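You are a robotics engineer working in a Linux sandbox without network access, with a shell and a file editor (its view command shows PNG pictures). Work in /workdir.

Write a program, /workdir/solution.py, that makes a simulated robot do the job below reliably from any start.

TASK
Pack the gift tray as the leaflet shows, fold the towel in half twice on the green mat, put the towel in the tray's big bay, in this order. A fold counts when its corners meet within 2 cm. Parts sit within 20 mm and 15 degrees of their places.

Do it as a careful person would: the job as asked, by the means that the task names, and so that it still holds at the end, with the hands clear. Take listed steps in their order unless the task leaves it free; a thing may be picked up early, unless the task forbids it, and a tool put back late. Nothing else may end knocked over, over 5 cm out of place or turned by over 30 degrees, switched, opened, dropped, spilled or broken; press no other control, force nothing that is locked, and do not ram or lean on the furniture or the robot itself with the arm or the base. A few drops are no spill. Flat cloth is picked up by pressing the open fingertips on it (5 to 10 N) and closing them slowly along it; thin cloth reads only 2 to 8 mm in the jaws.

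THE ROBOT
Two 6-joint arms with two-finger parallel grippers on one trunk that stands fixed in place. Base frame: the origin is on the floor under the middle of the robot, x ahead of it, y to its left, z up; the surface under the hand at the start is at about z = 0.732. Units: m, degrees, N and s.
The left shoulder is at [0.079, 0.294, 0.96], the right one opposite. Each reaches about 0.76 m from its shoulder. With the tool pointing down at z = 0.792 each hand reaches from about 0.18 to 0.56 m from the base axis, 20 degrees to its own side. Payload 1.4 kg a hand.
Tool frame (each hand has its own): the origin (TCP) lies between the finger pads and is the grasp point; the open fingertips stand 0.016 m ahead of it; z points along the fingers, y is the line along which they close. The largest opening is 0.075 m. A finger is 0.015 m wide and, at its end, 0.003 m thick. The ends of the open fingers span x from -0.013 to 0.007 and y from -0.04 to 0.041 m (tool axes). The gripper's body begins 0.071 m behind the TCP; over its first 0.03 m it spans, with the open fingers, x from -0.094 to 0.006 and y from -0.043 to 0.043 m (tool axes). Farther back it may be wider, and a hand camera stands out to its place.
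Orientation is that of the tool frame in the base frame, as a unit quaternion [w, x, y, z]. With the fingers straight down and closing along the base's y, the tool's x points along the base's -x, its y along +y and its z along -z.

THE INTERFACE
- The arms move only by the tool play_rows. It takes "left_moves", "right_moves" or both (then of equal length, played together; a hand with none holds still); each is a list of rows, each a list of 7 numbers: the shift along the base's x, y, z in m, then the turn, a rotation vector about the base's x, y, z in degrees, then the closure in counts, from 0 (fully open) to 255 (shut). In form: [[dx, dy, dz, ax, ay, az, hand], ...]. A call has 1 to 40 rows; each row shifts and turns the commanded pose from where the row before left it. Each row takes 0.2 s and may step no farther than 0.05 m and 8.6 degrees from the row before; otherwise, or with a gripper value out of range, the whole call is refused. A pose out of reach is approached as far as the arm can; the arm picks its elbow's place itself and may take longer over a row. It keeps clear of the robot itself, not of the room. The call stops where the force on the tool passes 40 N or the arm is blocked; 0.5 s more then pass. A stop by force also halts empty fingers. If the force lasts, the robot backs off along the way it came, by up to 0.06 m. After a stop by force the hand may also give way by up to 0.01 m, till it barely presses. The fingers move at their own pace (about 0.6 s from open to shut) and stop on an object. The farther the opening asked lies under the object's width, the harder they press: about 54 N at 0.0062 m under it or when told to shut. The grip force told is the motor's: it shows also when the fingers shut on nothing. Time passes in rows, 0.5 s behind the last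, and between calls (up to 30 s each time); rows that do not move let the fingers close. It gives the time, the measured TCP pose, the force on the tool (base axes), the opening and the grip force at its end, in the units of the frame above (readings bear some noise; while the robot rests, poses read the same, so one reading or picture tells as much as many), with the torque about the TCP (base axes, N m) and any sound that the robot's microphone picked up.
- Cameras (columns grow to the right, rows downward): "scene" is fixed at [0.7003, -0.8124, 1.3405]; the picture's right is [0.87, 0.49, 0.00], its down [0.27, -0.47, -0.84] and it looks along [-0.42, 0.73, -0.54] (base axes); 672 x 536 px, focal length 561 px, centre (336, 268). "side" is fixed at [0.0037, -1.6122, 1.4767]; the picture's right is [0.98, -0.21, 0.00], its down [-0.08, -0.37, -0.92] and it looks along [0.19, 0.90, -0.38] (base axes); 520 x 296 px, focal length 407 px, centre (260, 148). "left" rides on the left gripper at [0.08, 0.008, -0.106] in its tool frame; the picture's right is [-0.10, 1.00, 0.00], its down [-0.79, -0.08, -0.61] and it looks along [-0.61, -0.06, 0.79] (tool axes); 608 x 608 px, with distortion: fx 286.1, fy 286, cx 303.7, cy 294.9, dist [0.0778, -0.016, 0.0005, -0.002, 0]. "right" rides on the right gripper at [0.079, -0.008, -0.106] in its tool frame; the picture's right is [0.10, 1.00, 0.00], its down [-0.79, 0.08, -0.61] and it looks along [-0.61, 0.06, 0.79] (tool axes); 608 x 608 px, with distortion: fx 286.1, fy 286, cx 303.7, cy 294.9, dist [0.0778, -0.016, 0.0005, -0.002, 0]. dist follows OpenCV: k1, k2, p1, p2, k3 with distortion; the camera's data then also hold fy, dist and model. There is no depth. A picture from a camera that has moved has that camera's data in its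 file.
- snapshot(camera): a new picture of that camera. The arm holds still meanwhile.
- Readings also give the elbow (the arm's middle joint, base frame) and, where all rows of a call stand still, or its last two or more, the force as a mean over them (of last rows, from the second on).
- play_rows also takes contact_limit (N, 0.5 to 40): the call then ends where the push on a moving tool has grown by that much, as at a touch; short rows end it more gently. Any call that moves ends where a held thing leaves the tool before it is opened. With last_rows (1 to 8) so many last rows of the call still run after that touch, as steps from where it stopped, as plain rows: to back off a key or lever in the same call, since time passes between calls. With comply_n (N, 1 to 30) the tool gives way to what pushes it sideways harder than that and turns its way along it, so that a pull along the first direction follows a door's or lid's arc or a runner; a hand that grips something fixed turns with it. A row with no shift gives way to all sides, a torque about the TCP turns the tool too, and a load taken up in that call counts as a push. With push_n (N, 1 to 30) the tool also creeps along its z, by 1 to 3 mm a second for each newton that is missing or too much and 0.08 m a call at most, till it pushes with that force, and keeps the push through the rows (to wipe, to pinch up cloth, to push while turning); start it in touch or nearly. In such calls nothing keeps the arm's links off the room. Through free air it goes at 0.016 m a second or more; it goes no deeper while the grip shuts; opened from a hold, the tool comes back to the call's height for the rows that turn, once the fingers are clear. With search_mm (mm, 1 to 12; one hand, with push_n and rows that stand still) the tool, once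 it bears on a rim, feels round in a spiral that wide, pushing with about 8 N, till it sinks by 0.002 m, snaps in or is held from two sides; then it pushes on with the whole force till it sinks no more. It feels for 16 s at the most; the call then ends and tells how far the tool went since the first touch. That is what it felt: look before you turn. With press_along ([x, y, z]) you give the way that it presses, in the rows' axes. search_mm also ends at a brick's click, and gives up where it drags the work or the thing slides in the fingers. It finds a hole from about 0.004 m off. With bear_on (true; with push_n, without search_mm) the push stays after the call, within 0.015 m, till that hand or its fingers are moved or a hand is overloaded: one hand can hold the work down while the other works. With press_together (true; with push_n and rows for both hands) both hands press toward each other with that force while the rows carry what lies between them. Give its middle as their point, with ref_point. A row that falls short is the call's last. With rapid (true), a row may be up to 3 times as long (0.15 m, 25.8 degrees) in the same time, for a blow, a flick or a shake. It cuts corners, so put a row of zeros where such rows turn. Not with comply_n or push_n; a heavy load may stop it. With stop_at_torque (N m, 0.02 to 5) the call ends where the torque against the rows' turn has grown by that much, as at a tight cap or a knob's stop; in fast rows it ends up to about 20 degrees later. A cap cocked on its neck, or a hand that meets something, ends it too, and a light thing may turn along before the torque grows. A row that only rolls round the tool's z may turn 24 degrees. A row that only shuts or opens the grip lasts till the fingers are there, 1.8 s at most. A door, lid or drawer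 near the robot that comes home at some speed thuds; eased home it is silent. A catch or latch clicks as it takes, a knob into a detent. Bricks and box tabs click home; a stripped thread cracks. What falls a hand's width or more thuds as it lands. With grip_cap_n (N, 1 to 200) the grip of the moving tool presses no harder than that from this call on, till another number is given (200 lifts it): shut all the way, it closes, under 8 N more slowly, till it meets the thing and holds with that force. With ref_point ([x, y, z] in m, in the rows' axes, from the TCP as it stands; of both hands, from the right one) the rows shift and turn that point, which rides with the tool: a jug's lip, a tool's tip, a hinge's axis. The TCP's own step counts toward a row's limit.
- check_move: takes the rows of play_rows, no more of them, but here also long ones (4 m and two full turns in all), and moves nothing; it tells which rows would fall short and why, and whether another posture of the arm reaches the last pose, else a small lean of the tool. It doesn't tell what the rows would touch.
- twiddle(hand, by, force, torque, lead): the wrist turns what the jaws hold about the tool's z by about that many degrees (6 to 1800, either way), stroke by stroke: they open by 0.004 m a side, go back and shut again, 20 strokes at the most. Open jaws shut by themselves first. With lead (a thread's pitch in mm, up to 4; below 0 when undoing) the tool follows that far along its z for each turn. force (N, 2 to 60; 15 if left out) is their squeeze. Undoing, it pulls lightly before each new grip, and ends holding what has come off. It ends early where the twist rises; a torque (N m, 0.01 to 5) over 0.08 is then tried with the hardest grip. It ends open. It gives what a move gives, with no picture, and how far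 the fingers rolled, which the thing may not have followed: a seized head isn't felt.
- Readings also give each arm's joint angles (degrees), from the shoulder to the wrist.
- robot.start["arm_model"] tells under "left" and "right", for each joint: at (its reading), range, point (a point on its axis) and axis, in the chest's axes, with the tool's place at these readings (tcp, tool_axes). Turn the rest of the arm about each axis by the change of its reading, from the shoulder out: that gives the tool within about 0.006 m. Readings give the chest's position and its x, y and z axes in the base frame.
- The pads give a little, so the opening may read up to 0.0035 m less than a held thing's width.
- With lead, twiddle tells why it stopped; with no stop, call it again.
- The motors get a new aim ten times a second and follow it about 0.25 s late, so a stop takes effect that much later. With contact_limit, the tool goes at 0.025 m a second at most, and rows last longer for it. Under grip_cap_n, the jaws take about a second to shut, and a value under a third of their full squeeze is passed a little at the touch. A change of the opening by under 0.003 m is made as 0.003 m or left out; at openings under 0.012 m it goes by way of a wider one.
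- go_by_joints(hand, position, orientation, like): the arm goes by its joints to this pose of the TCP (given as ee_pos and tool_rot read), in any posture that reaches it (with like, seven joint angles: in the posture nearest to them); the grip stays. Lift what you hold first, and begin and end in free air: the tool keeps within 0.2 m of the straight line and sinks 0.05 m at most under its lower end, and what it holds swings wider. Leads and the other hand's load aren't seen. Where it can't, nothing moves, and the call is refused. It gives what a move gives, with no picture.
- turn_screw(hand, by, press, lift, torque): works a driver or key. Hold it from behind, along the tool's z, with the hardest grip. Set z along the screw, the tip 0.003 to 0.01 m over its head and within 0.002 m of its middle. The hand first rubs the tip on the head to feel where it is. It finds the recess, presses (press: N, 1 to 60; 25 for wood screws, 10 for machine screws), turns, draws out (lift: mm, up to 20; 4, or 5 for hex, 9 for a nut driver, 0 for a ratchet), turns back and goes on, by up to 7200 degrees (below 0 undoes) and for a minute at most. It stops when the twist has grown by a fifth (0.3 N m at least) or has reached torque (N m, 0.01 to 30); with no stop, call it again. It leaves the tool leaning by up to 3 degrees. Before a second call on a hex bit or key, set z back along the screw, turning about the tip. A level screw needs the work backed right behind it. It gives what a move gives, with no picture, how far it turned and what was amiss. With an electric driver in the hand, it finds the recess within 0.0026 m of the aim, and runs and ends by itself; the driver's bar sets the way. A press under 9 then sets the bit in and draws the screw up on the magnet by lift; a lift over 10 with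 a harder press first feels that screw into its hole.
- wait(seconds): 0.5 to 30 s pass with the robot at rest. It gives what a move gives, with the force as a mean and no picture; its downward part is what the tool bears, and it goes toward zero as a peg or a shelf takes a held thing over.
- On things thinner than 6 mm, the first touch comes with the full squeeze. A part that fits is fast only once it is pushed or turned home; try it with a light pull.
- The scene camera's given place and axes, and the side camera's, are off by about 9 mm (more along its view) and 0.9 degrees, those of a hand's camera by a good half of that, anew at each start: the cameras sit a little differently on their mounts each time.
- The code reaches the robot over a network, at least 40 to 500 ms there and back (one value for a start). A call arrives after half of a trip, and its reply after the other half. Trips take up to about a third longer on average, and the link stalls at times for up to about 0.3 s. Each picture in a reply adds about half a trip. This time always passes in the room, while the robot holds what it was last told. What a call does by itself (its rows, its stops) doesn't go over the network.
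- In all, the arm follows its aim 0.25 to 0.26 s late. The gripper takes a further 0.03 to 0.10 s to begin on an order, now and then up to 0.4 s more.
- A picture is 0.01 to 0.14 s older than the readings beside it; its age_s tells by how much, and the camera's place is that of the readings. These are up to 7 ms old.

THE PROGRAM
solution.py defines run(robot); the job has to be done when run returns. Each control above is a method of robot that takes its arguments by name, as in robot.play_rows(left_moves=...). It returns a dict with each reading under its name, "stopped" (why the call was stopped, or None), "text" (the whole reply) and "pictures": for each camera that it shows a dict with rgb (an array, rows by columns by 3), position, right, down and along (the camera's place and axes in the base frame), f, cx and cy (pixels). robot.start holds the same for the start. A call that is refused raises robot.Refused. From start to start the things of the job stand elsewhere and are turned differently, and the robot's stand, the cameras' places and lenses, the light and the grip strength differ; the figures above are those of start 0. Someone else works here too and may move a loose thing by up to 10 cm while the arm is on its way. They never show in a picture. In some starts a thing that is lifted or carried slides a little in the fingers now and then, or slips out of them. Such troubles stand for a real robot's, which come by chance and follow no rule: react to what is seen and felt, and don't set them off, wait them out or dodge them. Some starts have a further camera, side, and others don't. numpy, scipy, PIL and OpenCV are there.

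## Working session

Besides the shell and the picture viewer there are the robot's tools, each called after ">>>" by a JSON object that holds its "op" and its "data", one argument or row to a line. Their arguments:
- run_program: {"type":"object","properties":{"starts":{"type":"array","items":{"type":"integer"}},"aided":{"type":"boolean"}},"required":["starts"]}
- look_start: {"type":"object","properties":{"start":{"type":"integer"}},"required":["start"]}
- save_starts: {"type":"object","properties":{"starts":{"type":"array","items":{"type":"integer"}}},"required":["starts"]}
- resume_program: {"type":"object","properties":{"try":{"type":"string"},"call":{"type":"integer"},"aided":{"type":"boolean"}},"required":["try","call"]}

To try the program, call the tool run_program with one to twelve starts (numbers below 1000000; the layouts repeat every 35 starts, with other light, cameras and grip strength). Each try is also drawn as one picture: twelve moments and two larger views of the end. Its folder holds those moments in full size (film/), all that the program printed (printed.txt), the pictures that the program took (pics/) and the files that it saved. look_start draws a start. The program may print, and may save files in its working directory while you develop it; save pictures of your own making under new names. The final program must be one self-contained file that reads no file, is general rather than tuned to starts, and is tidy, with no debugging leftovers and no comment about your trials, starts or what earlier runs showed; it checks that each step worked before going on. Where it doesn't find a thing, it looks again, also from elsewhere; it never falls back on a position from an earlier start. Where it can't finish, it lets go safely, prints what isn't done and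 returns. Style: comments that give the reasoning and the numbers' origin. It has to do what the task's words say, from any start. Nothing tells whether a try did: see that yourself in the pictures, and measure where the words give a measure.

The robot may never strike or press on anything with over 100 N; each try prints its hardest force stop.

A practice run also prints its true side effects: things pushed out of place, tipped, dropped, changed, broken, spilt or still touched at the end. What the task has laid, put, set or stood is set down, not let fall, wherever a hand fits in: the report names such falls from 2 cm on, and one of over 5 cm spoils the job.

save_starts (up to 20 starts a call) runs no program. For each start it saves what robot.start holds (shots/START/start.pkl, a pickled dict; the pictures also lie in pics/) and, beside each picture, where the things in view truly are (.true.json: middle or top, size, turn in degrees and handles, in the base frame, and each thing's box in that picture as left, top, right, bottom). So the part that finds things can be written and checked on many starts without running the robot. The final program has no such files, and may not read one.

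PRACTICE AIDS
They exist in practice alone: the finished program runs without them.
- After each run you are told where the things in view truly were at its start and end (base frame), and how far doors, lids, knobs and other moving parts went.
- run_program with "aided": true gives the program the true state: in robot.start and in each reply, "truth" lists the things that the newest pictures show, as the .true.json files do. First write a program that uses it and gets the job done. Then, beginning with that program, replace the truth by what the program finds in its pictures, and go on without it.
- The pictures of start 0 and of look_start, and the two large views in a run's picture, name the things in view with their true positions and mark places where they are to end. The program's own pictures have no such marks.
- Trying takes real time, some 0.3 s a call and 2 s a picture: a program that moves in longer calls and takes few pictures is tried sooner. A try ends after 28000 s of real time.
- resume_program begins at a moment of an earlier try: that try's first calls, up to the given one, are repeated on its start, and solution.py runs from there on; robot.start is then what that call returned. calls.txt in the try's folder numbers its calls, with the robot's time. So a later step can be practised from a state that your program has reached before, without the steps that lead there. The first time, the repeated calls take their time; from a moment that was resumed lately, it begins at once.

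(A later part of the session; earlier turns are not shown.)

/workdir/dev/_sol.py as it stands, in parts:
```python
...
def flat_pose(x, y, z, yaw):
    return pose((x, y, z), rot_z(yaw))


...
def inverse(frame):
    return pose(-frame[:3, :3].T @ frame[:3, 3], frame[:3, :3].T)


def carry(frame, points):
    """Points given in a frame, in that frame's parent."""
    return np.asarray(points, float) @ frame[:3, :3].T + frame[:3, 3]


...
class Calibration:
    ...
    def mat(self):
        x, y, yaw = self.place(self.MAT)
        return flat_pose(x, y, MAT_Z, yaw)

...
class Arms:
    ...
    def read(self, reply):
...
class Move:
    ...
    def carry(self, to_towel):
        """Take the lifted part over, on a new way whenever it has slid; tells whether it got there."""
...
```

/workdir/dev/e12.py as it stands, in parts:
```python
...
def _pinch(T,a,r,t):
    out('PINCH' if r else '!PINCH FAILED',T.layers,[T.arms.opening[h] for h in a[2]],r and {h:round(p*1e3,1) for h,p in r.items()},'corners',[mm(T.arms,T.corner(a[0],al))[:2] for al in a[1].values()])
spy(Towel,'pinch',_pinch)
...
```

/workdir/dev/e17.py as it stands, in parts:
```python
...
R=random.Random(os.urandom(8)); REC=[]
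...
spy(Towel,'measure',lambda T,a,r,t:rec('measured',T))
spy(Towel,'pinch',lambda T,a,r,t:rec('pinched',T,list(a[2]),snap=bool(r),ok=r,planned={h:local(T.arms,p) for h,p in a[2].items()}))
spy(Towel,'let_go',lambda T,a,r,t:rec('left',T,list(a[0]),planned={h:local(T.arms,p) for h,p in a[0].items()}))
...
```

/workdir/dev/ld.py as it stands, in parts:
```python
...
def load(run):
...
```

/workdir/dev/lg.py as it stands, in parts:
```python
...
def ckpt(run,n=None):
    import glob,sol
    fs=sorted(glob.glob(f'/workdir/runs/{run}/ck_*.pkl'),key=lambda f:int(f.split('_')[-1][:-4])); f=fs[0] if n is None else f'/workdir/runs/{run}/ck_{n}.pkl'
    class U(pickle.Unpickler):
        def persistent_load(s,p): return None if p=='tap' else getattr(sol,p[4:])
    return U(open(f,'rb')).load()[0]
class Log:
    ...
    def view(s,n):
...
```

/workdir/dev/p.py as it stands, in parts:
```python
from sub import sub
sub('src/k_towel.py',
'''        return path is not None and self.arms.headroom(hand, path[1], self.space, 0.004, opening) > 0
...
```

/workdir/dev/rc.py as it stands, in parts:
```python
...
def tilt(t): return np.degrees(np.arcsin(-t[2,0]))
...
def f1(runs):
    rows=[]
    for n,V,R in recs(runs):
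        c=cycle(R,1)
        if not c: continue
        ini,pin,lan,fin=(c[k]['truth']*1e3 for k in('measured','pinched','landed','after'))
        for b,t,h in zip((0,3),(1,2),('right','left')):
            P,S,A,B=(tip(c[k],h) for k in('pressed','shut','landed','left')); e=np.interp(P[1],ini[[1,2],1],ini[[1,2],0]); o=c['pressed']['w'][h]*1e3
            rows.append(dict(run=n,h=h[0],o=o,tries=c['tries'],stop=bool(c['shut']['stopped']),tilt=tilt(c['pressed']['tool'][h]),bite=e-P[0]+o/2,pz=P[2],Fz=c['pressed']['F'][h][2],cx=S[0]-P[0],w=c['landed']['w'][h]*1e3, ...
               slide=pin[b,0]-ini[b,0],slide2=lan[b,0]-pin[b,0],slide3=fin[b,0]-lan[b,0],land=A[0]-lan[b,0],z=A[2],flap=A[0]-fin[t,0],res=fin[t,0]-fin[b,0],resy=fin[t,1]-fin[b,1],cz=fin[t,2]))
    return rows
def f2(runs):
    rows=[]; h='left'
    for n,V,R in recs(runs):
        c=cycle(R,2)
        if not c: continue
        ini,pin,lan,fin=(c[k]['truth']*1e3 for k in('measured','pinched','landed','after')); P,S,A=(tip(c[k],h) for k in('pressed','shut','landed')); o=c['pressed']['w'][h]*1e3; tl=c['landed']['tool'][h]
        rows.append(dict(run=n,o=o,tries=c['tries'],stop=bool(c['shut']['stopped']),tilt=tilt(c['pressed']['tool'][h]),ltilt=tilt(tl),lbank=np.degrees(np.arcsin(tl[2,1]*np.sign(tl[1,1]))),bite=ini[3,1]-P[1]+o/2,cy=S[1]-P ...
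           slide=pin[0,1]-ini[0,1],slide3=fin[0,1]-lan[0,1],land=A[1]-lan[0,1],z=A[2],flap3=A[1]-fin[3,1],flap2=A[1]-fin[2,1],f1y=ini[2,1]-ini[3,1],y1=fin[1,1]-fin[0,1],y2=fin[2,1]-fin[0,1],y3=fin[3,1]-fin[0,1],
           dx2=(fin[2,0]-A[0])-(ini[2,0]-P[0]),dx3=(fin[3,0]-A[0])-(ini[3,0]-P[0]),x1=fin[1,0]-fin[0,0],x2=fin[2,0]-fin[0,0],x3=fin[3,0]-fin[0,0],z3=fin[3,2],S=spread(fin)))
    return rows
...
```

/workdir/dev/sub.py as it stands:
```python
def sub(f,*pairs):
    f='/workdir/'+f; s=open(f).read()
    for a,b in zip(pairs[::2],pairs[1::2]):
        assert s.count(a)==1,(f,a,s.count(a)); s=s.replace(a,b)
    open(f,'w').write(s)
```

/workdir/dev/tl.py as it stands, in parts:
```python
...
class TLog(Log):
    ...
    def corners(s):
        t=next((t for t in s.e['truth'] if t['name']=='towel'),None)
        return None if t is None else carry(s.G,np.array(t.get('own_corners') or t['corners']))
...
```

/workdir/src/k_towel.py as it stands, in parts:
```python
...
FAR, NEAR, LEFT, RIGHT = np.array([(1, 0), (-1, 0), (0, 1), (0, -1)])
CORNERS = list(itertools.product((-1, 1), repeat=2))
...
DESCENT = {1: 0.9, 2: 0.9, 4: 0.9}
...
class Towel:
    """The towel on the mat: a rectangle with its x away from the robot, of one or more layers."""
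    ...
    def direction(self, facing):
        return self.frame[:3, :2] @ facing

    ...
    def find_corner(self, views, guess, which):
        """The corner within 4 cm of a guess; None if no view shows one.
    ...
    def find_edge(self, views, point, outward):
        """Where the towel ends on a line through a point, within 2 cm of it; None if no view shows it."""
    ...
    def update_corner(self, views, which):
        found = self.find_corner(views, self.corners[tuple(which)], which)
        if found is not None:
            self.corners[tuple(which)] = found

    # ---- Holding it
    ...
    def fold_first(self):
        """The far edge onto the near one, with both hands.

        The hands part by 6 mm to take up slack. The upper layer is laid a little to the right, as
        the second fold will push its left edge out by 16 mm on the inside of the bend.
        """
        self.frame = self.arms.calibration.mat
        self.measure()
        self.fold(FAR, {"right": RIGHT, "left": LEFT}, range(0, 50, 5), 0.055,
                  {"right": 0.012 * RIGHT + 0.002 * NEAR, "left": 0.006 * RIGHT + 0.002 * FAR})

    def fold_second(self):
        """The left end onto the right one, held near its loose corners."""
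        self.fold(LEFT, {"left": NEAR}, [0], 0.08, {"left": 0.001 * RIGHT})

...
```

```bash
cd /workdir/dev; ls -t t_k*.py | head; cat t_k5.py; cat t_k6.py; cat t_k7.py
```

```text
t_k7.py
t_k6.py
t_k5.py
t_k4.py
t_k3.py
t_k2.py
t_k1.py
from lg import *
import re,glob,sys
ims=[]
for f in sorted(sum((glob.glob(f'/workdir/runs/{r}*/log.pkl') for r in sys.argv[1:]),[])):
    run=f.split('/')[-2]; txt=open(f.replace('log.pkl','out.txt')).read()
    if '\nPINCH 1' not in txt or 'TOWEL m2' not in txt: continue
    i=txt.rindex('\nPINCH 1'); seg=txt[i:]
    try: g=Log(run) if not run.startswith(('034','035')) else None
    except Exception as e: print(run,e); continue
    if g is None:
        g=Log.__new__(Log); g.d=pickle.load(open(f,'rb')); g.L=g.d['log']; T0=ckpt(run); g.sc=T0.scene; g.arms=g.sc.arms; g.byn={e['n']:k for k,e in enumerate(g.L)}
    m=re.findall(r'MEASURED 1 \[(.*?)\] (\S+) (\[\[.*?\]\])',txt[:i])[-1]; o=[run]
    for n,h in re.findall(r'#(\d+) snap (\w+)',seg)[(2 if run.startswith('035') else 0):][:2]:
        v=g.view(int(n)); mat=g.arms.calibration.mat; T=Towel(g.sc); T.frame=mat@flat_pose(*np.array(m[0].split(),float)*1e-3,0,float(m[1])); T.corners={w:carry(mat,np.r_[c,0]*1e-3) for w,c in zip(CORNERS,eval(m[2]))}
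        along=LEFT if h=='left' else RIGHT; w=tuple(along+NEAR); t=next(t for t in g.e['truth'] if t['name']=='towel'); true=carry(g.G,(t.get('own_corners') or t['corners'])[3 if h=='left' else 0])
        c=T.find_corner([v],T.corners[w],w); steep=-unit(T.corners[w]-v.camera[:3,3])[2]
        o+=[h[0],'%.2f'%steep,None if c is None else ((c-true)[:2]*1e3).round()]
        if c is None or np.abs(c-true)[:2].max()>.004:
            im=v.rgb.copy(); cv2.circle(im,tuple(v.project(true[None])[0].astype(int)),8,(255,0,0),1); cv2.putText(im,run+h[0],(5,20),0,.7,(255,255,0),2); ims.append(cv2.resize(im,(400,400),interpolation=cv2.INTER_AREA))
    print(*o); del g
if ims: sheet(ims[:16],4)
from rc import *
rows=[]
for n,V,R in recs(sys.argv[1:]):
    c=cycle(R,2)
    if not c: continue
    h='left'; ini,lan,fin=(c[k]['truth']*1e3 for k in('measured','landed','after')); P,A=tip(c['pressed'],h),tip(c['landed'],h); Q=fingertips(c['left']['planned'][h])*1e3
    s0=c['measured']['seen']; s1=c['landed']['seen']; f=lambda v:str(np.round(v).astype(int))
    print(n,'miss',f(A-Q),'F',f(c['landed']['F'][h]),'J3 %d'%c['landed']['J'][h][2],'| c1-c0',f((lan[1]-lan[0])[:2]),'seen0',f((s0[(-1,-1)]*1e3-ini[0])[:2]),'seen1',f((s1[(-1,-1)]*1e3-lan[0])[:2]),'| c2-c3',f((ini[2]-ini[3])[:2]),'seen',f((s0[(-1,1)]*1e3-ini[3])[:2]),'| opened',f(tip(c['opened'],h)-A),'c0 moved',f((fin[0]-lan[0])[:2]),'yaw %.0f'%yaw_of(c['measured']['frame']))
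from lg import *
import re,glob,sys
ims=[]
for f in sorted(sum((glob.glob(f'/workdir/runs/{r}*/log.pkl') for r in sys.argv[1:]),[])):
    run=f.split('/')[-2]; txt=open(f.replace('log.pkl','out.txt')).read()
    if '\nPINCH 2' not in txt or 'TOWEL m4' not in txt: continue
    i=txt.rindex('\nPINCH 2'); seg=txt[i:]
    g=Log.__new__(Log); g.d=pickle.load(open(f,'rb')); g.L=g.d['log']; T0=ckpt(run); g.sc=getattr(T0,'scene',T0); g.arms=g.sc.arms; g.byn={e['n']:k for k,e in enumerate(g.L)}
    m=re.findall(r'MEASURED 2 \[(.*?)\] (\S+) (\[\[.*?\]\])',txt[:i])[-1]; ini=np.array(eval(re.findall(r'TOWEL m2 (\[\[.*?\]\])',txt[:i])[-1])); fin=np.array(eval(re.search(r'TOWEL m4 (\[\[.*?\]\])',seg)[1]))
    n=re.findall(r'#(\d+) snap (\w+)',seg)[(1 if run>='035' else 0)][0]
    v=g.view(int(n)); mat=g.arms.calibration.mat; T=Towel(g.sc); T.layers=2; T.frame=mat@flat_pose(*np.array(m[0].split(),float)*1e-3,0,float(m[1])); T.corners={w:carry(mat,np.r_[c,0]*1e-3) for w,c in zip(CORNERS,eval(m[2]))}
    w=(-1,-1); t=next(t for t in g.e['truth'] if t['name']=='towel'); true=carry(g.G,(t.get('own_corners') or t['corners'])); f=lambda v:None if v is None else str(np.round(v).astype(int))
    c=T.find_corner([v],T.corners[w],w); L=carry(inverse(mat),true)*1e3; e=T.find_edge([v],true[0]+T.direction(.04*FAR+.003*RIGHT),RIGHT)
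    print(run,'ray',unit(true[0]-v.camera[:3,3]).round(2),'c1-c0',f(L[1]-L[0]),'static',f((T.corners[w]-carry(mat,ini[0]*1e-3))[:2]*1e3),'seen',f(None if c is None else (c-true[0])[:2]*1e3),'edge',f(None if e is None else (e-true[0])@T.direction(LEFT)*1e3),'slid',f((L[0]-ini[0])[:2]),'then',f((fin[0]-L[0])[:2]))
    im,M=crop(v,true[0]+T.direction(.02*FAR),.12,320)
    for p,col in((true[0],(255,0,0)),(true[1],(255,255,0)),(c,(255,0,255))):
        if p is not None: cv2.circle(im,tuple((M@np.r_[v.project(p[None])[0],1]).astype(int)),3,col,-1)
    cv2.putText(im,run,(5,20),0,.6,(255,255,0),1); ims.append(im); del g
if ims: sheet(ims[-20:],5)
```

```bash
cd /workdir/dev; cat lg.py; cat > t_k8.py <<'E'
from lg import *
import re,glob,sys
def refined(T,views,c,w,inset=.02):
    c=c.copy(); w=np.array(w); ok=''
    for outward,along in ((w*(1,0),w*(0,1)),(w*(0,1),w*(1,0))):
        p=c-inset*T.direction(along); e=T.find_edge(views,p,outward)
        if e is not None: c=c+e-p
        else: ok+='!'
    return c,ok
A=[]
for f in sorted(sum((glob.glob(f'/workdir/runs/{r}*/log.pkl') for r in sys.argv[1:]),[])):
    run=f.split('/')[-2]; txt=open(f.replace('log.pkl','out.txt')).read()
    if '\nPINCH 2' not in txt or 'TOWEL m4' not in txt: continue
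    i=txt.rindex('\nPINCH 2'); seg=txt[i:]
    g=Log.__new__(Log); g.d=pickle.load(open(f,'rb')); g.L=g.d['log']; T0=ckpt(run); g.sc=getattr(T0,'scene',T0); g.arms=g.sc.arms; g.byn={e['n']:k for k,e in enumerate(g.L)}
    m=re.findall(r'MEASURED 2 \[(.*?)\] (\S+) (\[\[.*?\]\])',txt[:i])[-1]; ini=np.array(eval(re.findall(r'TOWEL m2 (\[\[.*?\]\])',txt[:i])[-1]),float)
    j=txt[:i].rindex('MEASURED 2'); ns=[int(n) for n in re.findall(r'#(\d+) snap',txt[:j])[-2:]]
    views=[g.view(n) for n in ns]; mat=g.arms.calibration.mat; T=Towel(g.sc); T.layers=2; T.frame=mat@flat_pose(*np.array(m[0].split(),float)*1e-3,0,float(m[1])); T.corners={w:carry(mat,np.r_[c,0]*1e-3) for w,c in zip(CORNERS,eval(m[2]))}
    f=lambda v:None if v is None else str(np.round(v).astype(int)); loc=lambda p:carry(inverse(mat),p)[:2]*1e3
    oR=np.minimum(ini[0],ini[1])[:2]; oL=np.array([min(ini[2,0],ini[3,0]),max(ini[2,1],ini[3,1])])
    r,k1=refined(T,views,T.corners[(-1,-1)],(-1,-1)); l,k2=refined(T,views,T.corners[(-1,1)],(-1,1))
    row=[loc(T.corners[(-1,-1)])-oR,loc(r)-oR,loc(T.corners[(-1,1)])-oL,loc(l)-oL]
    n=re.findall(r'#(\d+) snap (\w+)',seg)[(1 if run>='035' else 0)][0]; v=g.view(int(n))
    t=next(t for t in g.e['truth'] if t['name']=='towel'); L=carry(inverse(g.arms.calibration.mat)@g.G,(t.get('own_corners') or t['corners']))*1e3; oM=np.minimum(L[0],L[1])[:2]
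    c=T.find_corner([v],T.corners[(-1,-1)],(-1,-1)); e,k3=refined(T,[v],r if c is None else c,(-1,-1))
    row+=[np.full(2,np.nan) if c is None else loc(c)-oM,loc(e)-oM,oM-oR]; A.append(row)
    print(run,'c1-c0',f((ini[1]-ini[0])[:2]),'c2-c3',f((ini[2]-ini[3])[:2]),'| R',f(row[0]),f(row[1]),k1,'L',f(row[2]),f(row[3]),k2,'| mid',None if c is None else f(row[4]),f(row[5]),k3,'slid',f(row[6])); del g
print(np.nanmean(A,0).round(1).tolist()); print(np.nanstd(A,0).round(1).tolist())
E
python3 t_k8.py 035 034 2>&1 | cut -c1-200
```

```text
from ld import *
import io
def ckpt(run,n=None):
    import glob,sol
    fs=sorted(glob.glob(f'/workdir/runs/{run}/ck_*.pkl'),key=lambda f:int(f.split('_')[-1][:-4])); f=fs[0] if n is None else f'/workdir/runs/{run}/ck_{n}.pkl'
    class U(pickle.Unpickler):
        def persistent_load(s,p): return None if p=='tap' else getattr(sol,p[4:])
    return U(open(f,'rb')).load()[0]
class Log:
    def __init__(s,run):
        s.d=pickle.load(open(f'/workdir/runs/{run}/log.pkl','rb')); s.L=s.d['log']; s.sc=ckpt(run); s.arms=s.sc.arms; s.parts={p.name:p for p in s.sc.parts}
        s.byn={e['n']:k for k,e in enumerate(s.L)}
    def view(s,n):
        e=s.e=s.L[s.byn[n]]
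        if 'state' in e: s.arms.calibration.state=e['state'].copy()
        v=s.arms.prepare(View(e['pic'],e['cam'],e['joints'],e['slack'],e['opening']))
        if 'camera' in e:
            v.camera,v.tool=e['camera'],e['tool']
            for p in s.sc.parts: p.pose=e['poses'][p.name]
        m=s.d['T'].get('green mat'); s.G=s.arms.calibration.mat@inverse(flat_pose(*m['top'][:2],MAT_Z,wrap(m['yaw']+90,180))) if m else None
        return v
    def truth(s,name):
        n=NAMES[list(s.parts).index(name)]; t=next((t for t in s.e['truth'] if t['name']==n),None)
        return None if t is None else s.G@flat_pose(*t['centre'][:2],t['foot_top_z'][0],t['yaw']+(90 if 'slide' in n else 0))
035_start35 c1-c0 [ 4 -7] c2-c3 [  1 -13] | R [ 2 -1] [ 2 -1]  L [0 0] [-3 -1]  | mid [ 3 -3] [ 0 -1]  slid [0 6]
035_start38 c1-c0 [ 5 -6] c2-c3 [  2 -14] | R [1 0] [1 0]  L [ 1 -1] [0 0]  | mid [ 2 -2] [0 0]  slid [-2  7]
035_start45 c1-c0 [ 8 -7] c2-c3 [  3 -11] | R [4 0] [0 0]  L [1 0] [1 0]  | mid [ 8 -1] [0 0]  slid [-3  5]
035_start50 c1-c0 [6 1] c2-c3 [-5 -4] | R [1 0] [ 1 -1]  L [-3 -2] [-5 -2]  | mid [0 0] [0 0]  slid [0 0]
035_start51 c1-c0 [-4 -5] c2-c3 [ -9 -11] | R [-1 -1] [-2 -1]  L [ 0 -8] [-1 -1]  | mid [ 1 -1] [1 0]  slid [-1  4]
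035_start56 c1-c0 [ -5 -12] c2-c3 [-22 -24] | R [-2  1] [-2  0]  L [  9 -15] [  0 -15] ! | mid [0 6] [3 5]  slid [0 1]
035_start58 c1-c0 [ 16 -14] c2-c3 [  1 -18] | R [-1 17] [1 1]  L [ 1 -1] [ 1 -1] !! | mid [-1 15] [1 2]  slid [-3  6]
035_start60 c1-c0 [3 0] c2-c3 [ 5 -3] | R [1 0] [1 1]  L [ 1 -1] [ 0 -1]  | mid [ 0 -2] [-1 -1]  slid [0 2]
035_start64 c1-c0 [11 -8] c2-c3 [ -2 -12] | R [9 0] [1 0]  L [ 2 -1] [-1  0]  | mid [-2 10] [0 0]  slid [0 5]
035_start67 c1-c0 [-3  1] c2-c3 [-3 -6] | R [-1 -1] [-1  0]  L [-2 -2] [-3 -1]  | mid [ 2 -5] [ 2 -5] ! slid [-1  2]
[[1.3, 1.5], [0.1, -0.0], [0.8, -3.1], [-1.1, -2.2], [1.3, 1.7], [0.6, -0.0], [-1.0, 3.8]]
[[3.1, 5.1], [1.3, 0.9], [3.2, 4.5], [1.7, 4.4], [2.4, 6.1], [1.1, 2.4], [1.2, 2.3]]
```

```bash
cd /workdir/dev; python3 - <<'E'
from sub import sub
sub('src/k_towel.py','''        found = self.find_corner(views, self.corners[tuple(which)], which)
        if found is not None:
            self.corners[tuple(which)] = found
''','''        """Where layers lie askew, their corner is taken to be where their outermost edges cross."""
        found = self.find_corner(views, self.corners[tuple(which)], which)
        corner = self.corners[tuple(which)] if found is None else found
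        for outward, along in itertools.permutations(np.diag(which)):
            point = corner - 0.02 * self.direction(along)
            edge = self.find_edge(views, point, outward)
            corner = corner if edge is None else corner + edge - point
        self.corners[tuple(which)] = corner
''','''{"right": 0.012 * RIGHT + 0.002 * NEAR, "left": 0.006 * RIGHT + 0.002 * FAR})''','''{"right": 0.012 * RIGHT + 0.008 * NEAR, "left": 0.006 * RIGHT})''',
'''{"left": 0.001 * RIGHT})''','''{"left": 0.001 * RIGHT + 0.002 * NEAR})''')
sub('dev/e17.py',"ok=r,planned","ok=r and {h:(p.inset,carry(inverse(T.arms.calibration.mat),p.farthest)) for h,p in r.items()},planned")
sub('dev/e12.py',"round(p*1e3,1) for h,p","round(p.inset*1e3,1) for h,p")
sub('dev/rc.py',"slide=pin[b,0]-ini[b,0],slide2","inj=(262-1e3*(c['pinched']['ok'][h][1][0]-c['landed']['seen'][(-1,1 if h=='left' else -1)][0])) if isinstance(c['pinched']['ok'][h],tuple) else 0,seen=c['landed']['seen'][(-1,1 if h=='left' else -1)][0]*1e3-pin[b,0],slide=pin[b,0]-ini[b,0],slide2",
"rows.append(dict(run=n,o=o,tries=c['tries'],stop=bool(c['shut']['stopped']),tilt=tilt(c['pressed']['tool'][h]),ltilt","rows.append(dict(run=n,V=str(V),tries=c['tries'],tilt=tilt(c['pressed']['tool'][h]),ltilt",
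"slide=pin[0,1]-ini[0,1],slide3","slide=pin[0,1]-ini[0,1],slide2=lan[0,1]-pin[0,1],slide3")
E
cat > v2.py <<'E'
def choose():
    VAR['d']=DESCENT[2]=R.choice((.9,2.5,2.5))
E
python3 t_dry2.py 0 21 23 11 3 19; cd ..; python3 dev/build.py aid.py spy.py e12.py e17.py v2.py
```

```text
0 ok 64 2s
21 ok 64 1s
23 ok 64 1s
11 ok 64 1s
3 ok 64 1s
19 ok 64 1s
```

>>> {"op": "run_program", "data": {
  "starts": [70,73,77,81,86,89,91,93,96,104],
  "aided": true
}}

```text
start 70: the program ran to its end; ended at 285 s after 129 calls; force stops 0; side effects: none; picture: runs/036_start70/film.png
truly, at the start (base frame, m): blue left-foot slide middle [0.274, 0.331, 0.761], turned 97.0 degrees; blue right-foot slide middle [0.293, 0.206, 0.761], turned -92.0 degrees; soap bar middle [0.548, 0.342, 0.743], turned 80.0 degrees; nail brush middle [0.415, 0.308, 0.743], turned -90.0 degrees; bubble bath middle [0.653, 0.123, 0.766], turned -3.0 degrees; towel middle [0.345, -0.064, 0.735], its own corners [[0.22, -0.267, 0.735], [0.482, -0.251, 0.736], [0.464, 0.131, 0.735], [0.202, 0.115, 0.735]], 100% lying open; green mat top [0.345, -0.065, 0.732], turned -90.0 degrees; tray's big bay top [0.345, -0.4, 0.735], turned -90.0 degrees; leaflet middle [0.66, -0.153, 0.863], turned -82.0 degrees; gift tray middle [0.345, -0.49, 0.748], turned -90.0 degrees
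truly, at the end (base frame, m): blue left-foot slide middle [0.274, 0.331, 0.761], turned 97.0 degrees; blue right-foot slide middle [0.293, 0.206, 0.761], turned -92.0 degrees; soap bar middle [0.548, 0.342, 0.743], turned 80.0 degrees; nail brush middle [0.415, 0.308, 0.743], turned -90.0 degrees; bubble bath middle [0.653, 0.123, 0.766], turned -3.0 degrees; towel middle [0.346, -0.392, 0.747], its own corners [[0.424, -0.444, 0.738], [0.432, -0.459, 0.738], [0.436, -0.469, 0.741], [0.426, -0.469, 0.751]], 28% lying open; green mat top [0.345, -0.065, 0.732], turned -90.0 degrees; tray's big bay top [0.345, -0.4, 0.735], turned -90.0 degrees; gift tray middle [0.345, -0.49, 0.748], turned -90.0 degrees; small grey right-foot slide middle [0.405, -0.767, 0.761], turned 93.0 degrees

start 73: the program ran to its end; ended at 245 s after 123 calls; force stops 0; side effects: none; picture: runs/036_start73/film.png
truly, at the start (base frame, m): blue left-foot slide middle [0.287, 0.516, 0.761], turned 84.0 degrees; blue right-foot slide middle [0.262, 0.394, 0.761], turned -97.0 degrees; soap bar middle [0.451, 0.461, 0.743], turned -72.0 degrees; nail brush middle [0.482, 0.544, 0.743], turned 82.0 degrees; bubble bath middle [0.586, 0.332, 0.766], turned 44.0 degrees; towel middle [0.345, 0.136, 0.735], its own corners [[0.22, -0.067, 0.735], [0.482, -0.051, 0.736], [0.464, 0.331, 0.735], [0.202, 0.315, 0.735]], 100% lying open; green mat top [0.345, 0.135, 0.732], turned -90.0 degrees; tray's big bay top [0.345, -0.2, 0.735], turned -90.0 degrees; gift tray middle [0.345, -0.29, 0.748], turned -90.0 degrees; leaflet middle [0.669, 0.038, 0.863], turned -99.0 degrees
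truly, at the end (base frame, m): blue left-foot slide middle [0.287, 0.516, 0.761], turned 84.0 degrees; blue right-foot slide middle [0.262, 0.394, 0.761], turned -97.0 degrees; soap bar middle [0.451, 0.461, 0.743], turned -72.0 degrees; nail brush middle [0.482, 0.544, 0.743], turned 82.0 degrees; bubble bath middle [0.586, 0.332, 0.766], turned 44.0 degrees; towel middle [0.348, -0.193, 0.748], its own corners [[0.431, -0.247, 0.738], [0.434, -0.255, 0.742], [0.442, -0.264, 0.745], [0.428, -0.268, 0.753]], 27% lying open; green mat top [0.345, 0.135, 0.732], turned -90.0 degrees; tray's big bay top [0.345, -0.2, 0.735], turned -90.0 degrees; gift tray middle [0.345, -0.29, 0.748], turned -90.0 degrees; small grey right-foot slide middle [0.405, -0.567, 0.761], turned 93.0 degrees; yellow tie head middle [0.289, -0.701, 0.737], turned -101.0 degrees; small yellow left-foot slide middle [0.402, -0.756, 0.762], turned 90.0 degrees

start 77: the program ran to its end; ended at 335 s after 131 calls; force stops 0; side effects: none; picture: runs/036_start77/film.png
truly, at the start (base frame, m): blue left-foot slide middle [0.39, 0.355, 0.761], turned 88.0 degrees; blue right-foot slide middle [0.369, 0.239, 0.761], turned -93.0 degrees; soap bar middle [0.673, 0.227, 0.743], turned 135.0 degrees; nail brush middle [0.395, 0.442, 0.743], turned 90.0 degrees; bubble bath middle [0.683, 0.145, 0.766], turned 74.0 degrees; towel middle [0.445, -0.014, 0.735], its own corners [[0.32, -0.217, 0.735], [0.582, -0.201, 0.736], [0.564, 0.181, 0.735], [0.302, 0.165, 0.735]], 100% lying open; green mat top [0.445, -0.015, 0.732], turned -90.0 degrees; tray's big bay top [0.445, -0.35, 0.735], turned -90.0 degrees; gift tray middle [0.445, -0.44, 0.748], turned -90.0 degrees
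truly, at the end (base frame, m): blue left-foot slide middle [0.39, 0.355, 0.761], turned 88.0 degrees; blue right-foot slide middle [0.369, 0.239, 0.761], turned -93.0 degrees; soap bar middle [0.673, 0.227, 0.743], turned 135.0 degrees; nail brush middle [0.395, 0.442, 0.743], turned 90.0 degrees; bubble bath middle [0.683, 0.145, 0.766], turned 74.0 degrees; towel middle [0.444, -0.351, 0.748], its own corners [[0.534, -0.406, 0.738], [0.539, -0.411, 0.744], [0.549, -0.401, 0.747], [0.529, -0.416, 0.756]], 26% lying open; green mat top [0.445, -0.015, 0.732], turned -90.0 degrees; tray's big bay top [0.445, -0.35, 0.735], turned -90.0 degrees; gift tray middle [0.445, -0.44, 0.748], turned -90.0 degrees; small grey right-foot slide middle [0.505, -0.717, 0.761], turned 93.0 degrees

start 81: the program ran to its end; ended at 253 s after 125 calls; force stops 0; side effects: none; picture: runs/036_start81/film.png
truly, at the start (base frame, m): blue left-foot slide middle [0.257, 0.421, 0.761], turned 81.0 degrees; blue right-foot slide middle [0.264, 0.292, 0.761], turned -89.0 degrees; soap bar middle [0.614, 0.186, 0.743], turned -132.0 degrees; nail brush middle [0.473, 0.488, 0.743], turned 85.0 degrees; bubble bath middle [0.472, 0.283, 0.766], turned 113.0 degrees; towel middle [0.345, 0.036, 0.735], its own corners [[0.22, -0.167, 0.735], [0.482, -0.151, 0.736], [0.464, 0.231, 0.735], [0.202, 0.215, 0.735]], 100% lying open; green mat top [0.345, 0.035, 0.732], turned -90.0 degrees; tray's big bay top [0.345, -0.3, 0.735], turned -90.0 degrees; leaflet middle [0.634, -0.143, 0.863], turned -97.0 degrees; gift tray middle [0.345, -0.39, 0.748], turned -90.0 degrees
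truly, at the end (base frame, m): blue left-foot slide middle [0.257, 0.421, 0.761], turned 81.0 degrees; blue right-foot slide middle [0.264, 0.292, 0.761], turned -89.0 degrees; soap bar middle [0.614, 0.186, 0.743], turned -132.0 degrees; nail brush middle [0.473, 0.488, 0.743], turned 85.0 degrees; bubble bath middle [0.472, 0.283, 0.766], turned 113.0 degrees; towel middle [0.351, -0.291, 0.747], its own corners [[0.429, -0.358, 0.738], [0.439, -0.359, 0.742], [0.459, -0.346, 0.738], [0.44, -0.342, 0.757]], 29% lying open; green mat top [0.345, 0.035, 0.732], turned -90.0 degrees; tray's big bay top [0.345, -0.3, 0.735], turned -90.0 degrees; gift tray middle [0.345, -0.39, 0.748], turned -90.0 degrees; small grey right-foot slide middle [0.405, -0.667, 0.761], turned 93.0 degrees

start 86: the program ran to its end; ended at 343 s after 147 calls; force stops 0; side effects: none; picture: runs/036_start86/film.png
truly, at the start (base frame, m): blue left-foot slide middle [0.316, 0.403, 0.761], turned -104.0 degrees; blue right-foot slide middle [0.318, 0.259, 0.761], turned -106.0 degrees; soap bar middle [0.614, 0.405, 0.743], turned -92.0 degrees; nail brush middle [0.495, 0.425, 0.743], turned 44.0 degrees; bubble bath middle [0.68, 0.288, 0.766], turned -63.0 degrees; towel middle [0.395, -0.014, 0.735], its own corners [[0.27, -0.217, 0.735], [0.532, -0.201, 0.736], [0.514, 0.181, 0.735], [0.252, 0.165, 0.735]], 100% lying open; green mat top [0.395, -0.015, 0.732], turned -90.0 degrees; tray's big bay top [0.395, -0.35, 0.735], turned -90.0 degrees
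truly, at the end (base frame, m): blue left-foot slide middle [0.316, 0.403, 0.761], turned -104.0 degrees; blue right-foot slide middle [0.318, 0.259, 0.761], turned -106.0 degrees; soap bar middle [0.614, 0.405, 0.743], turned -92.0 degrees; nail brush middle [0.495, 0.425, 0.743], turned 44.0 degrees; bubble bath middle [0.68, 0.288, 0.766], turned -63.0 degrees; towel middle [0.403, -0.352, 0.748], its own corners [[0.49, -0.405, 0.738], [0.498, -0.409, 0.742], [0.51, -0.399, 0.744], [0.49, -0.409, 0.755]], 27% lying open; green mat top [0.395, -0.015, 0.732], turned -90.0 degrees; tray's big bay top [0.395, -0.35, 0.735], turned -90.0 degrees; gift tray middle [0.395, -0.44, 0.748], turned -90.0 degrees; small grey right-foot slide middle [0.455, -0.717, 0.761], turned 93.0 degrees

start 89: the program ran to its end; ended at 300 s after 134 calls; force stops 0; side effects: none; picture: runs/036_start89/film.png
truly, at the start (base frame, m): blue left-foot slide middle [0.429, 0.401, 0.761], turned 87.0 degrees; blue right-foot slide middle [0.43, 0.294, 0.761], turned -91.0 degrees; soap bar middle [0.607, 0.363, 0.743], turned -97.0 degrees; nail brush middle [0.734, 0.46, 0.743], turned 3.0 degrees; bubble bath middle [0.485, 0.495, 0.766], turned 53.0 degrees; towel middle [0.495, 0.036, 0.735], its own corners [[0.37, -0.167, 0.735], [0.632, -0.151, 0.736], [0.614, 0.231, 0.735], [0.352, 0.215, 0.735]], 100% lying open; green mat top [0.495, 0.035, 0.732], turned -90.0 degrees; tray's big bay top [0.495, -0.3, 0.735], turned -90.0 degrees
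truly, at the end (base frame, m): blue left-foot slide middle [0.429, 0.401, 0.761], turned 87.0 degrees; blue right-foot slide middle [0.43, 0.294, 0.761], turned -91.0 degrees; soap bar middle [0.607, 0.363, 0.743], turned -97.0 degrees; nail brush middle [0.734, 0.46, 0.743], turned 3.0 degrees; bubble bath middle [0.485, 0.495, 0.766], turned 53.0 degrees; towel middle [0.491, -0.3, 0.748], its own corners [[0.576, -0.352, 0.738], [0.585, -0.36, 0.743], [0.589, -0.362, 0.748], [0.581, -0.361, 0.755]], 26% lying open; green mat top [0.495, 0.035, 0.732], turned -90.0 degrees; tray's big bay top [0.495, -0.3, 0.735], turned -90.0 degrees; gift tray middle [0.495, -0.39, 0.748], turned -90.0 degrees; small grey right-foot slide middle [0.555, -0.667, 0.761], turned 93.0 degrees

start 91: the program ran to its end; ended at 368 s after 155 calls; force stops 0; side effects: none; picture: runs/036_start91/film.png
truly, at the start (base frame, m): blue left-foot slide middle [0.415, 0.349, 0.761], turned 88.0 degrees; blue right-foot slide middle [0.435, 0.25, 0.761], turned -92.0 degrees; soap bar middle [0.756, 0.206, 0.743], turned -59.0 degrees; nail brush middle [0.648, 0.307, 0.743], turned 73.0 degrees; bubble bath middle [0.357, 0.434, 0.766], turned 175.0 degrees; towel middle [0.495, -0.014, 0.735], its own corners [[0.37, -0.217, 0.735], [0.632, -0.201, 0.736], [0.614, 0.181, 0.735], [0.352, 0.165, 0.735]], 100% lying open; green mat top [0.495, -0.015, 0.732], turned -90.0 degrees; tray's big bay top [0.495, -0.35, 0.735], turned -90.0 degrees
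truly, at the end (base frame, m): blue left-foot slide middle [0.415, 0.349, 0.761], turned 88.0 degrees; blue right-foot slide middle [0.435, 0.25, 0.761], turned -92.0 degrees; soap bar middle [0.756, 0.206, 0.743], turned -59.0 degrees; nail brush middle [0.648, 0.307, 0.743], turned 73.0 degrees; bubble bath middle [0.357, 0.434, 0.766], turned 175.0 degrees; towel middle [0.498, -0.359, 0.748], its own corners [[0.584, -0.413, 0.738], [0.592, -0.418, 0.743], [0.598, -0.414, 0.747], [0.586, -0.419, 0.754]], 27% lying open; green mat top [0.495, -0.015, 0.732], turned -90.0 degrees; tray's big bay top [0.495, -0.35, 0.735], turned -90.0 degrees; gift tray middle [0.495, -0.44, 0.748], turned -90.0 degrees

start 93: the program ran to its end; ended at 293 s after 138 calls; force stops 0; side effects: none; picture: runs/036_start93/film.png
truly, at the start (base frame, m): blue left-foot slide middle [0.453, 0.448, 0.761], turned 90.0 degrees; blue right-foot slide middle [0.435, 0.35, 0.761], turned -92.0 degrees; soap bar middle [0.765, 0.276, 0.743], turned 59.0 degrees; nail brush middle [0.647, 0.365, 0.743], turned -54.0 degrees; bubble bath middle [0.51, 0.53, 0.766], turned -95.0 degrees; towel middle [0.495, 0.086, 0.735], its own corners [[0.37, -0.117, 0.735], [0.632, -0.1, 0.736], [0.614, 0.281, 0.735], [0.352, 0.265, 0.735]], 100% lying open; green mat top [0.495, 0.085, 0.732], turned -90.0 degrees; tray's big bay top [0.495, -0.25, 0.735], turned -90.0 degrees
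truly, at the end (base frame, m): blue left-foot slide middle [0.453, 0.448, 0.761], turned 90.0 degrees; blue right-foot slide middle [0.435, 0.35, 0.761], turned -92.0 degrees; soap bar middle [0.765, 0.276, 0.743], turned 59.0 degrees; nail brush middle [0.647, 0.365, 0.743], turned -54.0 degrees; bubble bath middle [0.51, 0.53, 0.766], turned -95.0 degrees; towel middle [0.497, -0.255, 0.747], its own corners [[0.576, -0.316, 0.738], [0.586, -0.312, 0.741], [0.605, -0.301, 0.738], [0.594, -0.313, 0.749]], 28% lying open; green mat top [0.495, 0.085, 0.732], turned -90.0 degrees; tray's big bay top [0.495, -0.25, 0.735], turned -90.0 degrees; gift tray middle [0.495, -0.34, 0.748], turned -90.0 degrees; small grey right-foot slide middle [0.555, -0.617, 0.761], turned 93.0 degrees; yellow tie head middle [0.44, -0.751, 0.737], turned -101.0 degrees

start 96: the program ran to its end; ended at 306 s after 131 calls; force stops 0; side effects: none; picture: runs/036_start96/film.png
truly, at the start (base frame, m): blue left-foot slide middle [0.374, 0.448, 0.761], turned 78.0 degrees; blue right-foot slide middle [0.404, 0.299, 0.761], turned -95.0 degrees; soap bar middle [0.537, 0.484, 0.743], turned -7.0 degrees; nail brush middle [0.574, 0.318, 0.743], turned 56.0 degrees; bubble bath middle [0.708, 0.247, 0.766], turned -88.0 degrees; towel middle [0.445, 0.036, 0.735], its own corners [[0.32, -0.167, 0.735], [0.582, -0.15, 0.736], [0.564, 0.231, 0.735], [0.302, 0.215, 0.735]], 100% lying open; green mat top [0.445, 0.035, 0.732], turned -90.0 degrees; tray's big bay top [0.445, -0.3, 0.735], turned -90.0 degrees; gift tray middle [0.445, -0.39, 0.748], turned -90.0 degrees
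truly, at the end (base frame, m): blue left-foot slide middle [0.374, 0.448, 0.761], turned 78.0 degrees; blue right-foot slide middle [0.404, 0.299, 0.761], turned -95.0 degrees; soap bar middle [0.537, 0.484, 0.743], turned -7.0 degrees; nail brush middle [0.574, 0.318, 0.743], turned 56.0 degrees; bubble bath middle [0.708, 0.247, 0.766], turned -88.0 degrees; towel middle [0.443, -0.303, 0.748], its own corners [[0.533, -0.36, 0.738], [0.545, -0.36, 0.744], [0.538, -0.354, 0.749], [0.531, -0.362, 0.754]], 26% lying open; green mat top [0.445, 0.035, 0.732], turned -90.0 degrees; tray's big bay top [0.445, -0.3, 0.735], turned -90.0 degrees; gift tray middle [0.445, -0.39, 0.748], turned -90.0 degrees; small grey right-foot slide middle [0.505, -0.667, 0.761], turned 93.0 degrees

start 104: the program ran to its end; ended at 390 s after 185 calls; force stops 0; side effects: none; picture: runs/036_start104/film.png
truly, at the start (base frame, m): blue left-foot slide middle [0.302, 0.414, 0.761], turned 122.0 degrees; blue right-foot slide middle [0.255, 0.241, 0.761], turned -93.0 degrees; soap bar middle [0.559, 0.107, 0.743], turned -62.0 degrees; nail brush middle [0.562, 0.425, 0.743], turned -52.0 degrees; bubble bath middle [0.486, 0.343, 0.766], turned -27.0 degrees; towel middle [0.345, -0.014, 0.735], its own corners [[0.22, -0.217, 0.735], [0.482, -0.2, 0.736], [0.464, 0.181, 0.735], [0.202, 0.165, 0.735]], 100% lying open; green mat top [0.345, -0.015, 0.732], turned -90.0 degrees; tray's big bay top [0.345, -0.35, 0.735], turned -90.0 degrees; gift tray middle [0.345, -0.44, 0.748], turned -90.0 degrees; leaflet middle [0.638, -0.316, 0.863], turned -87.0 degrees
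truly, at the end (base frame, m): blue left-foot slide middle [0.302, 0.414, 0.761], turned 122.0 degrees; blue right-foot slide middle [0.255, 0.241, 0.761], turned -93.0 degrees; soap bar middle [0.559, 0.107, 0.743], turned -62.0 degrees; nail brush middle [0.562, 0.425, 0.743], turned -52.0 degrees; bubble bath middle [0.486, 0.343, 0.766], turned -27.0 degrees; towel middle [0.35, -0.342, 0.747], its own corners [[0.433, -0.402, 0.738], [0.44, -0.407, 0.742], [0.447, -0.406, 0.747], [0.426, -0.42, 0.755]], 27% lying open; green mat top [0.345, -0.015, 0.732], turned -90.0 degrees; tray's big bay top [0.345, -0.35, 0.735], turned -90.0 degrees; gift tray middle [0.345, -0.44, 0.748], turned -90.0 degrees; small grey right-foot slide middle [0.405, -0.717, 0.761], turned 93.0 degrees; leaflet middle [0.638, -0.316, 0.863], turned -87.0 degrees
```

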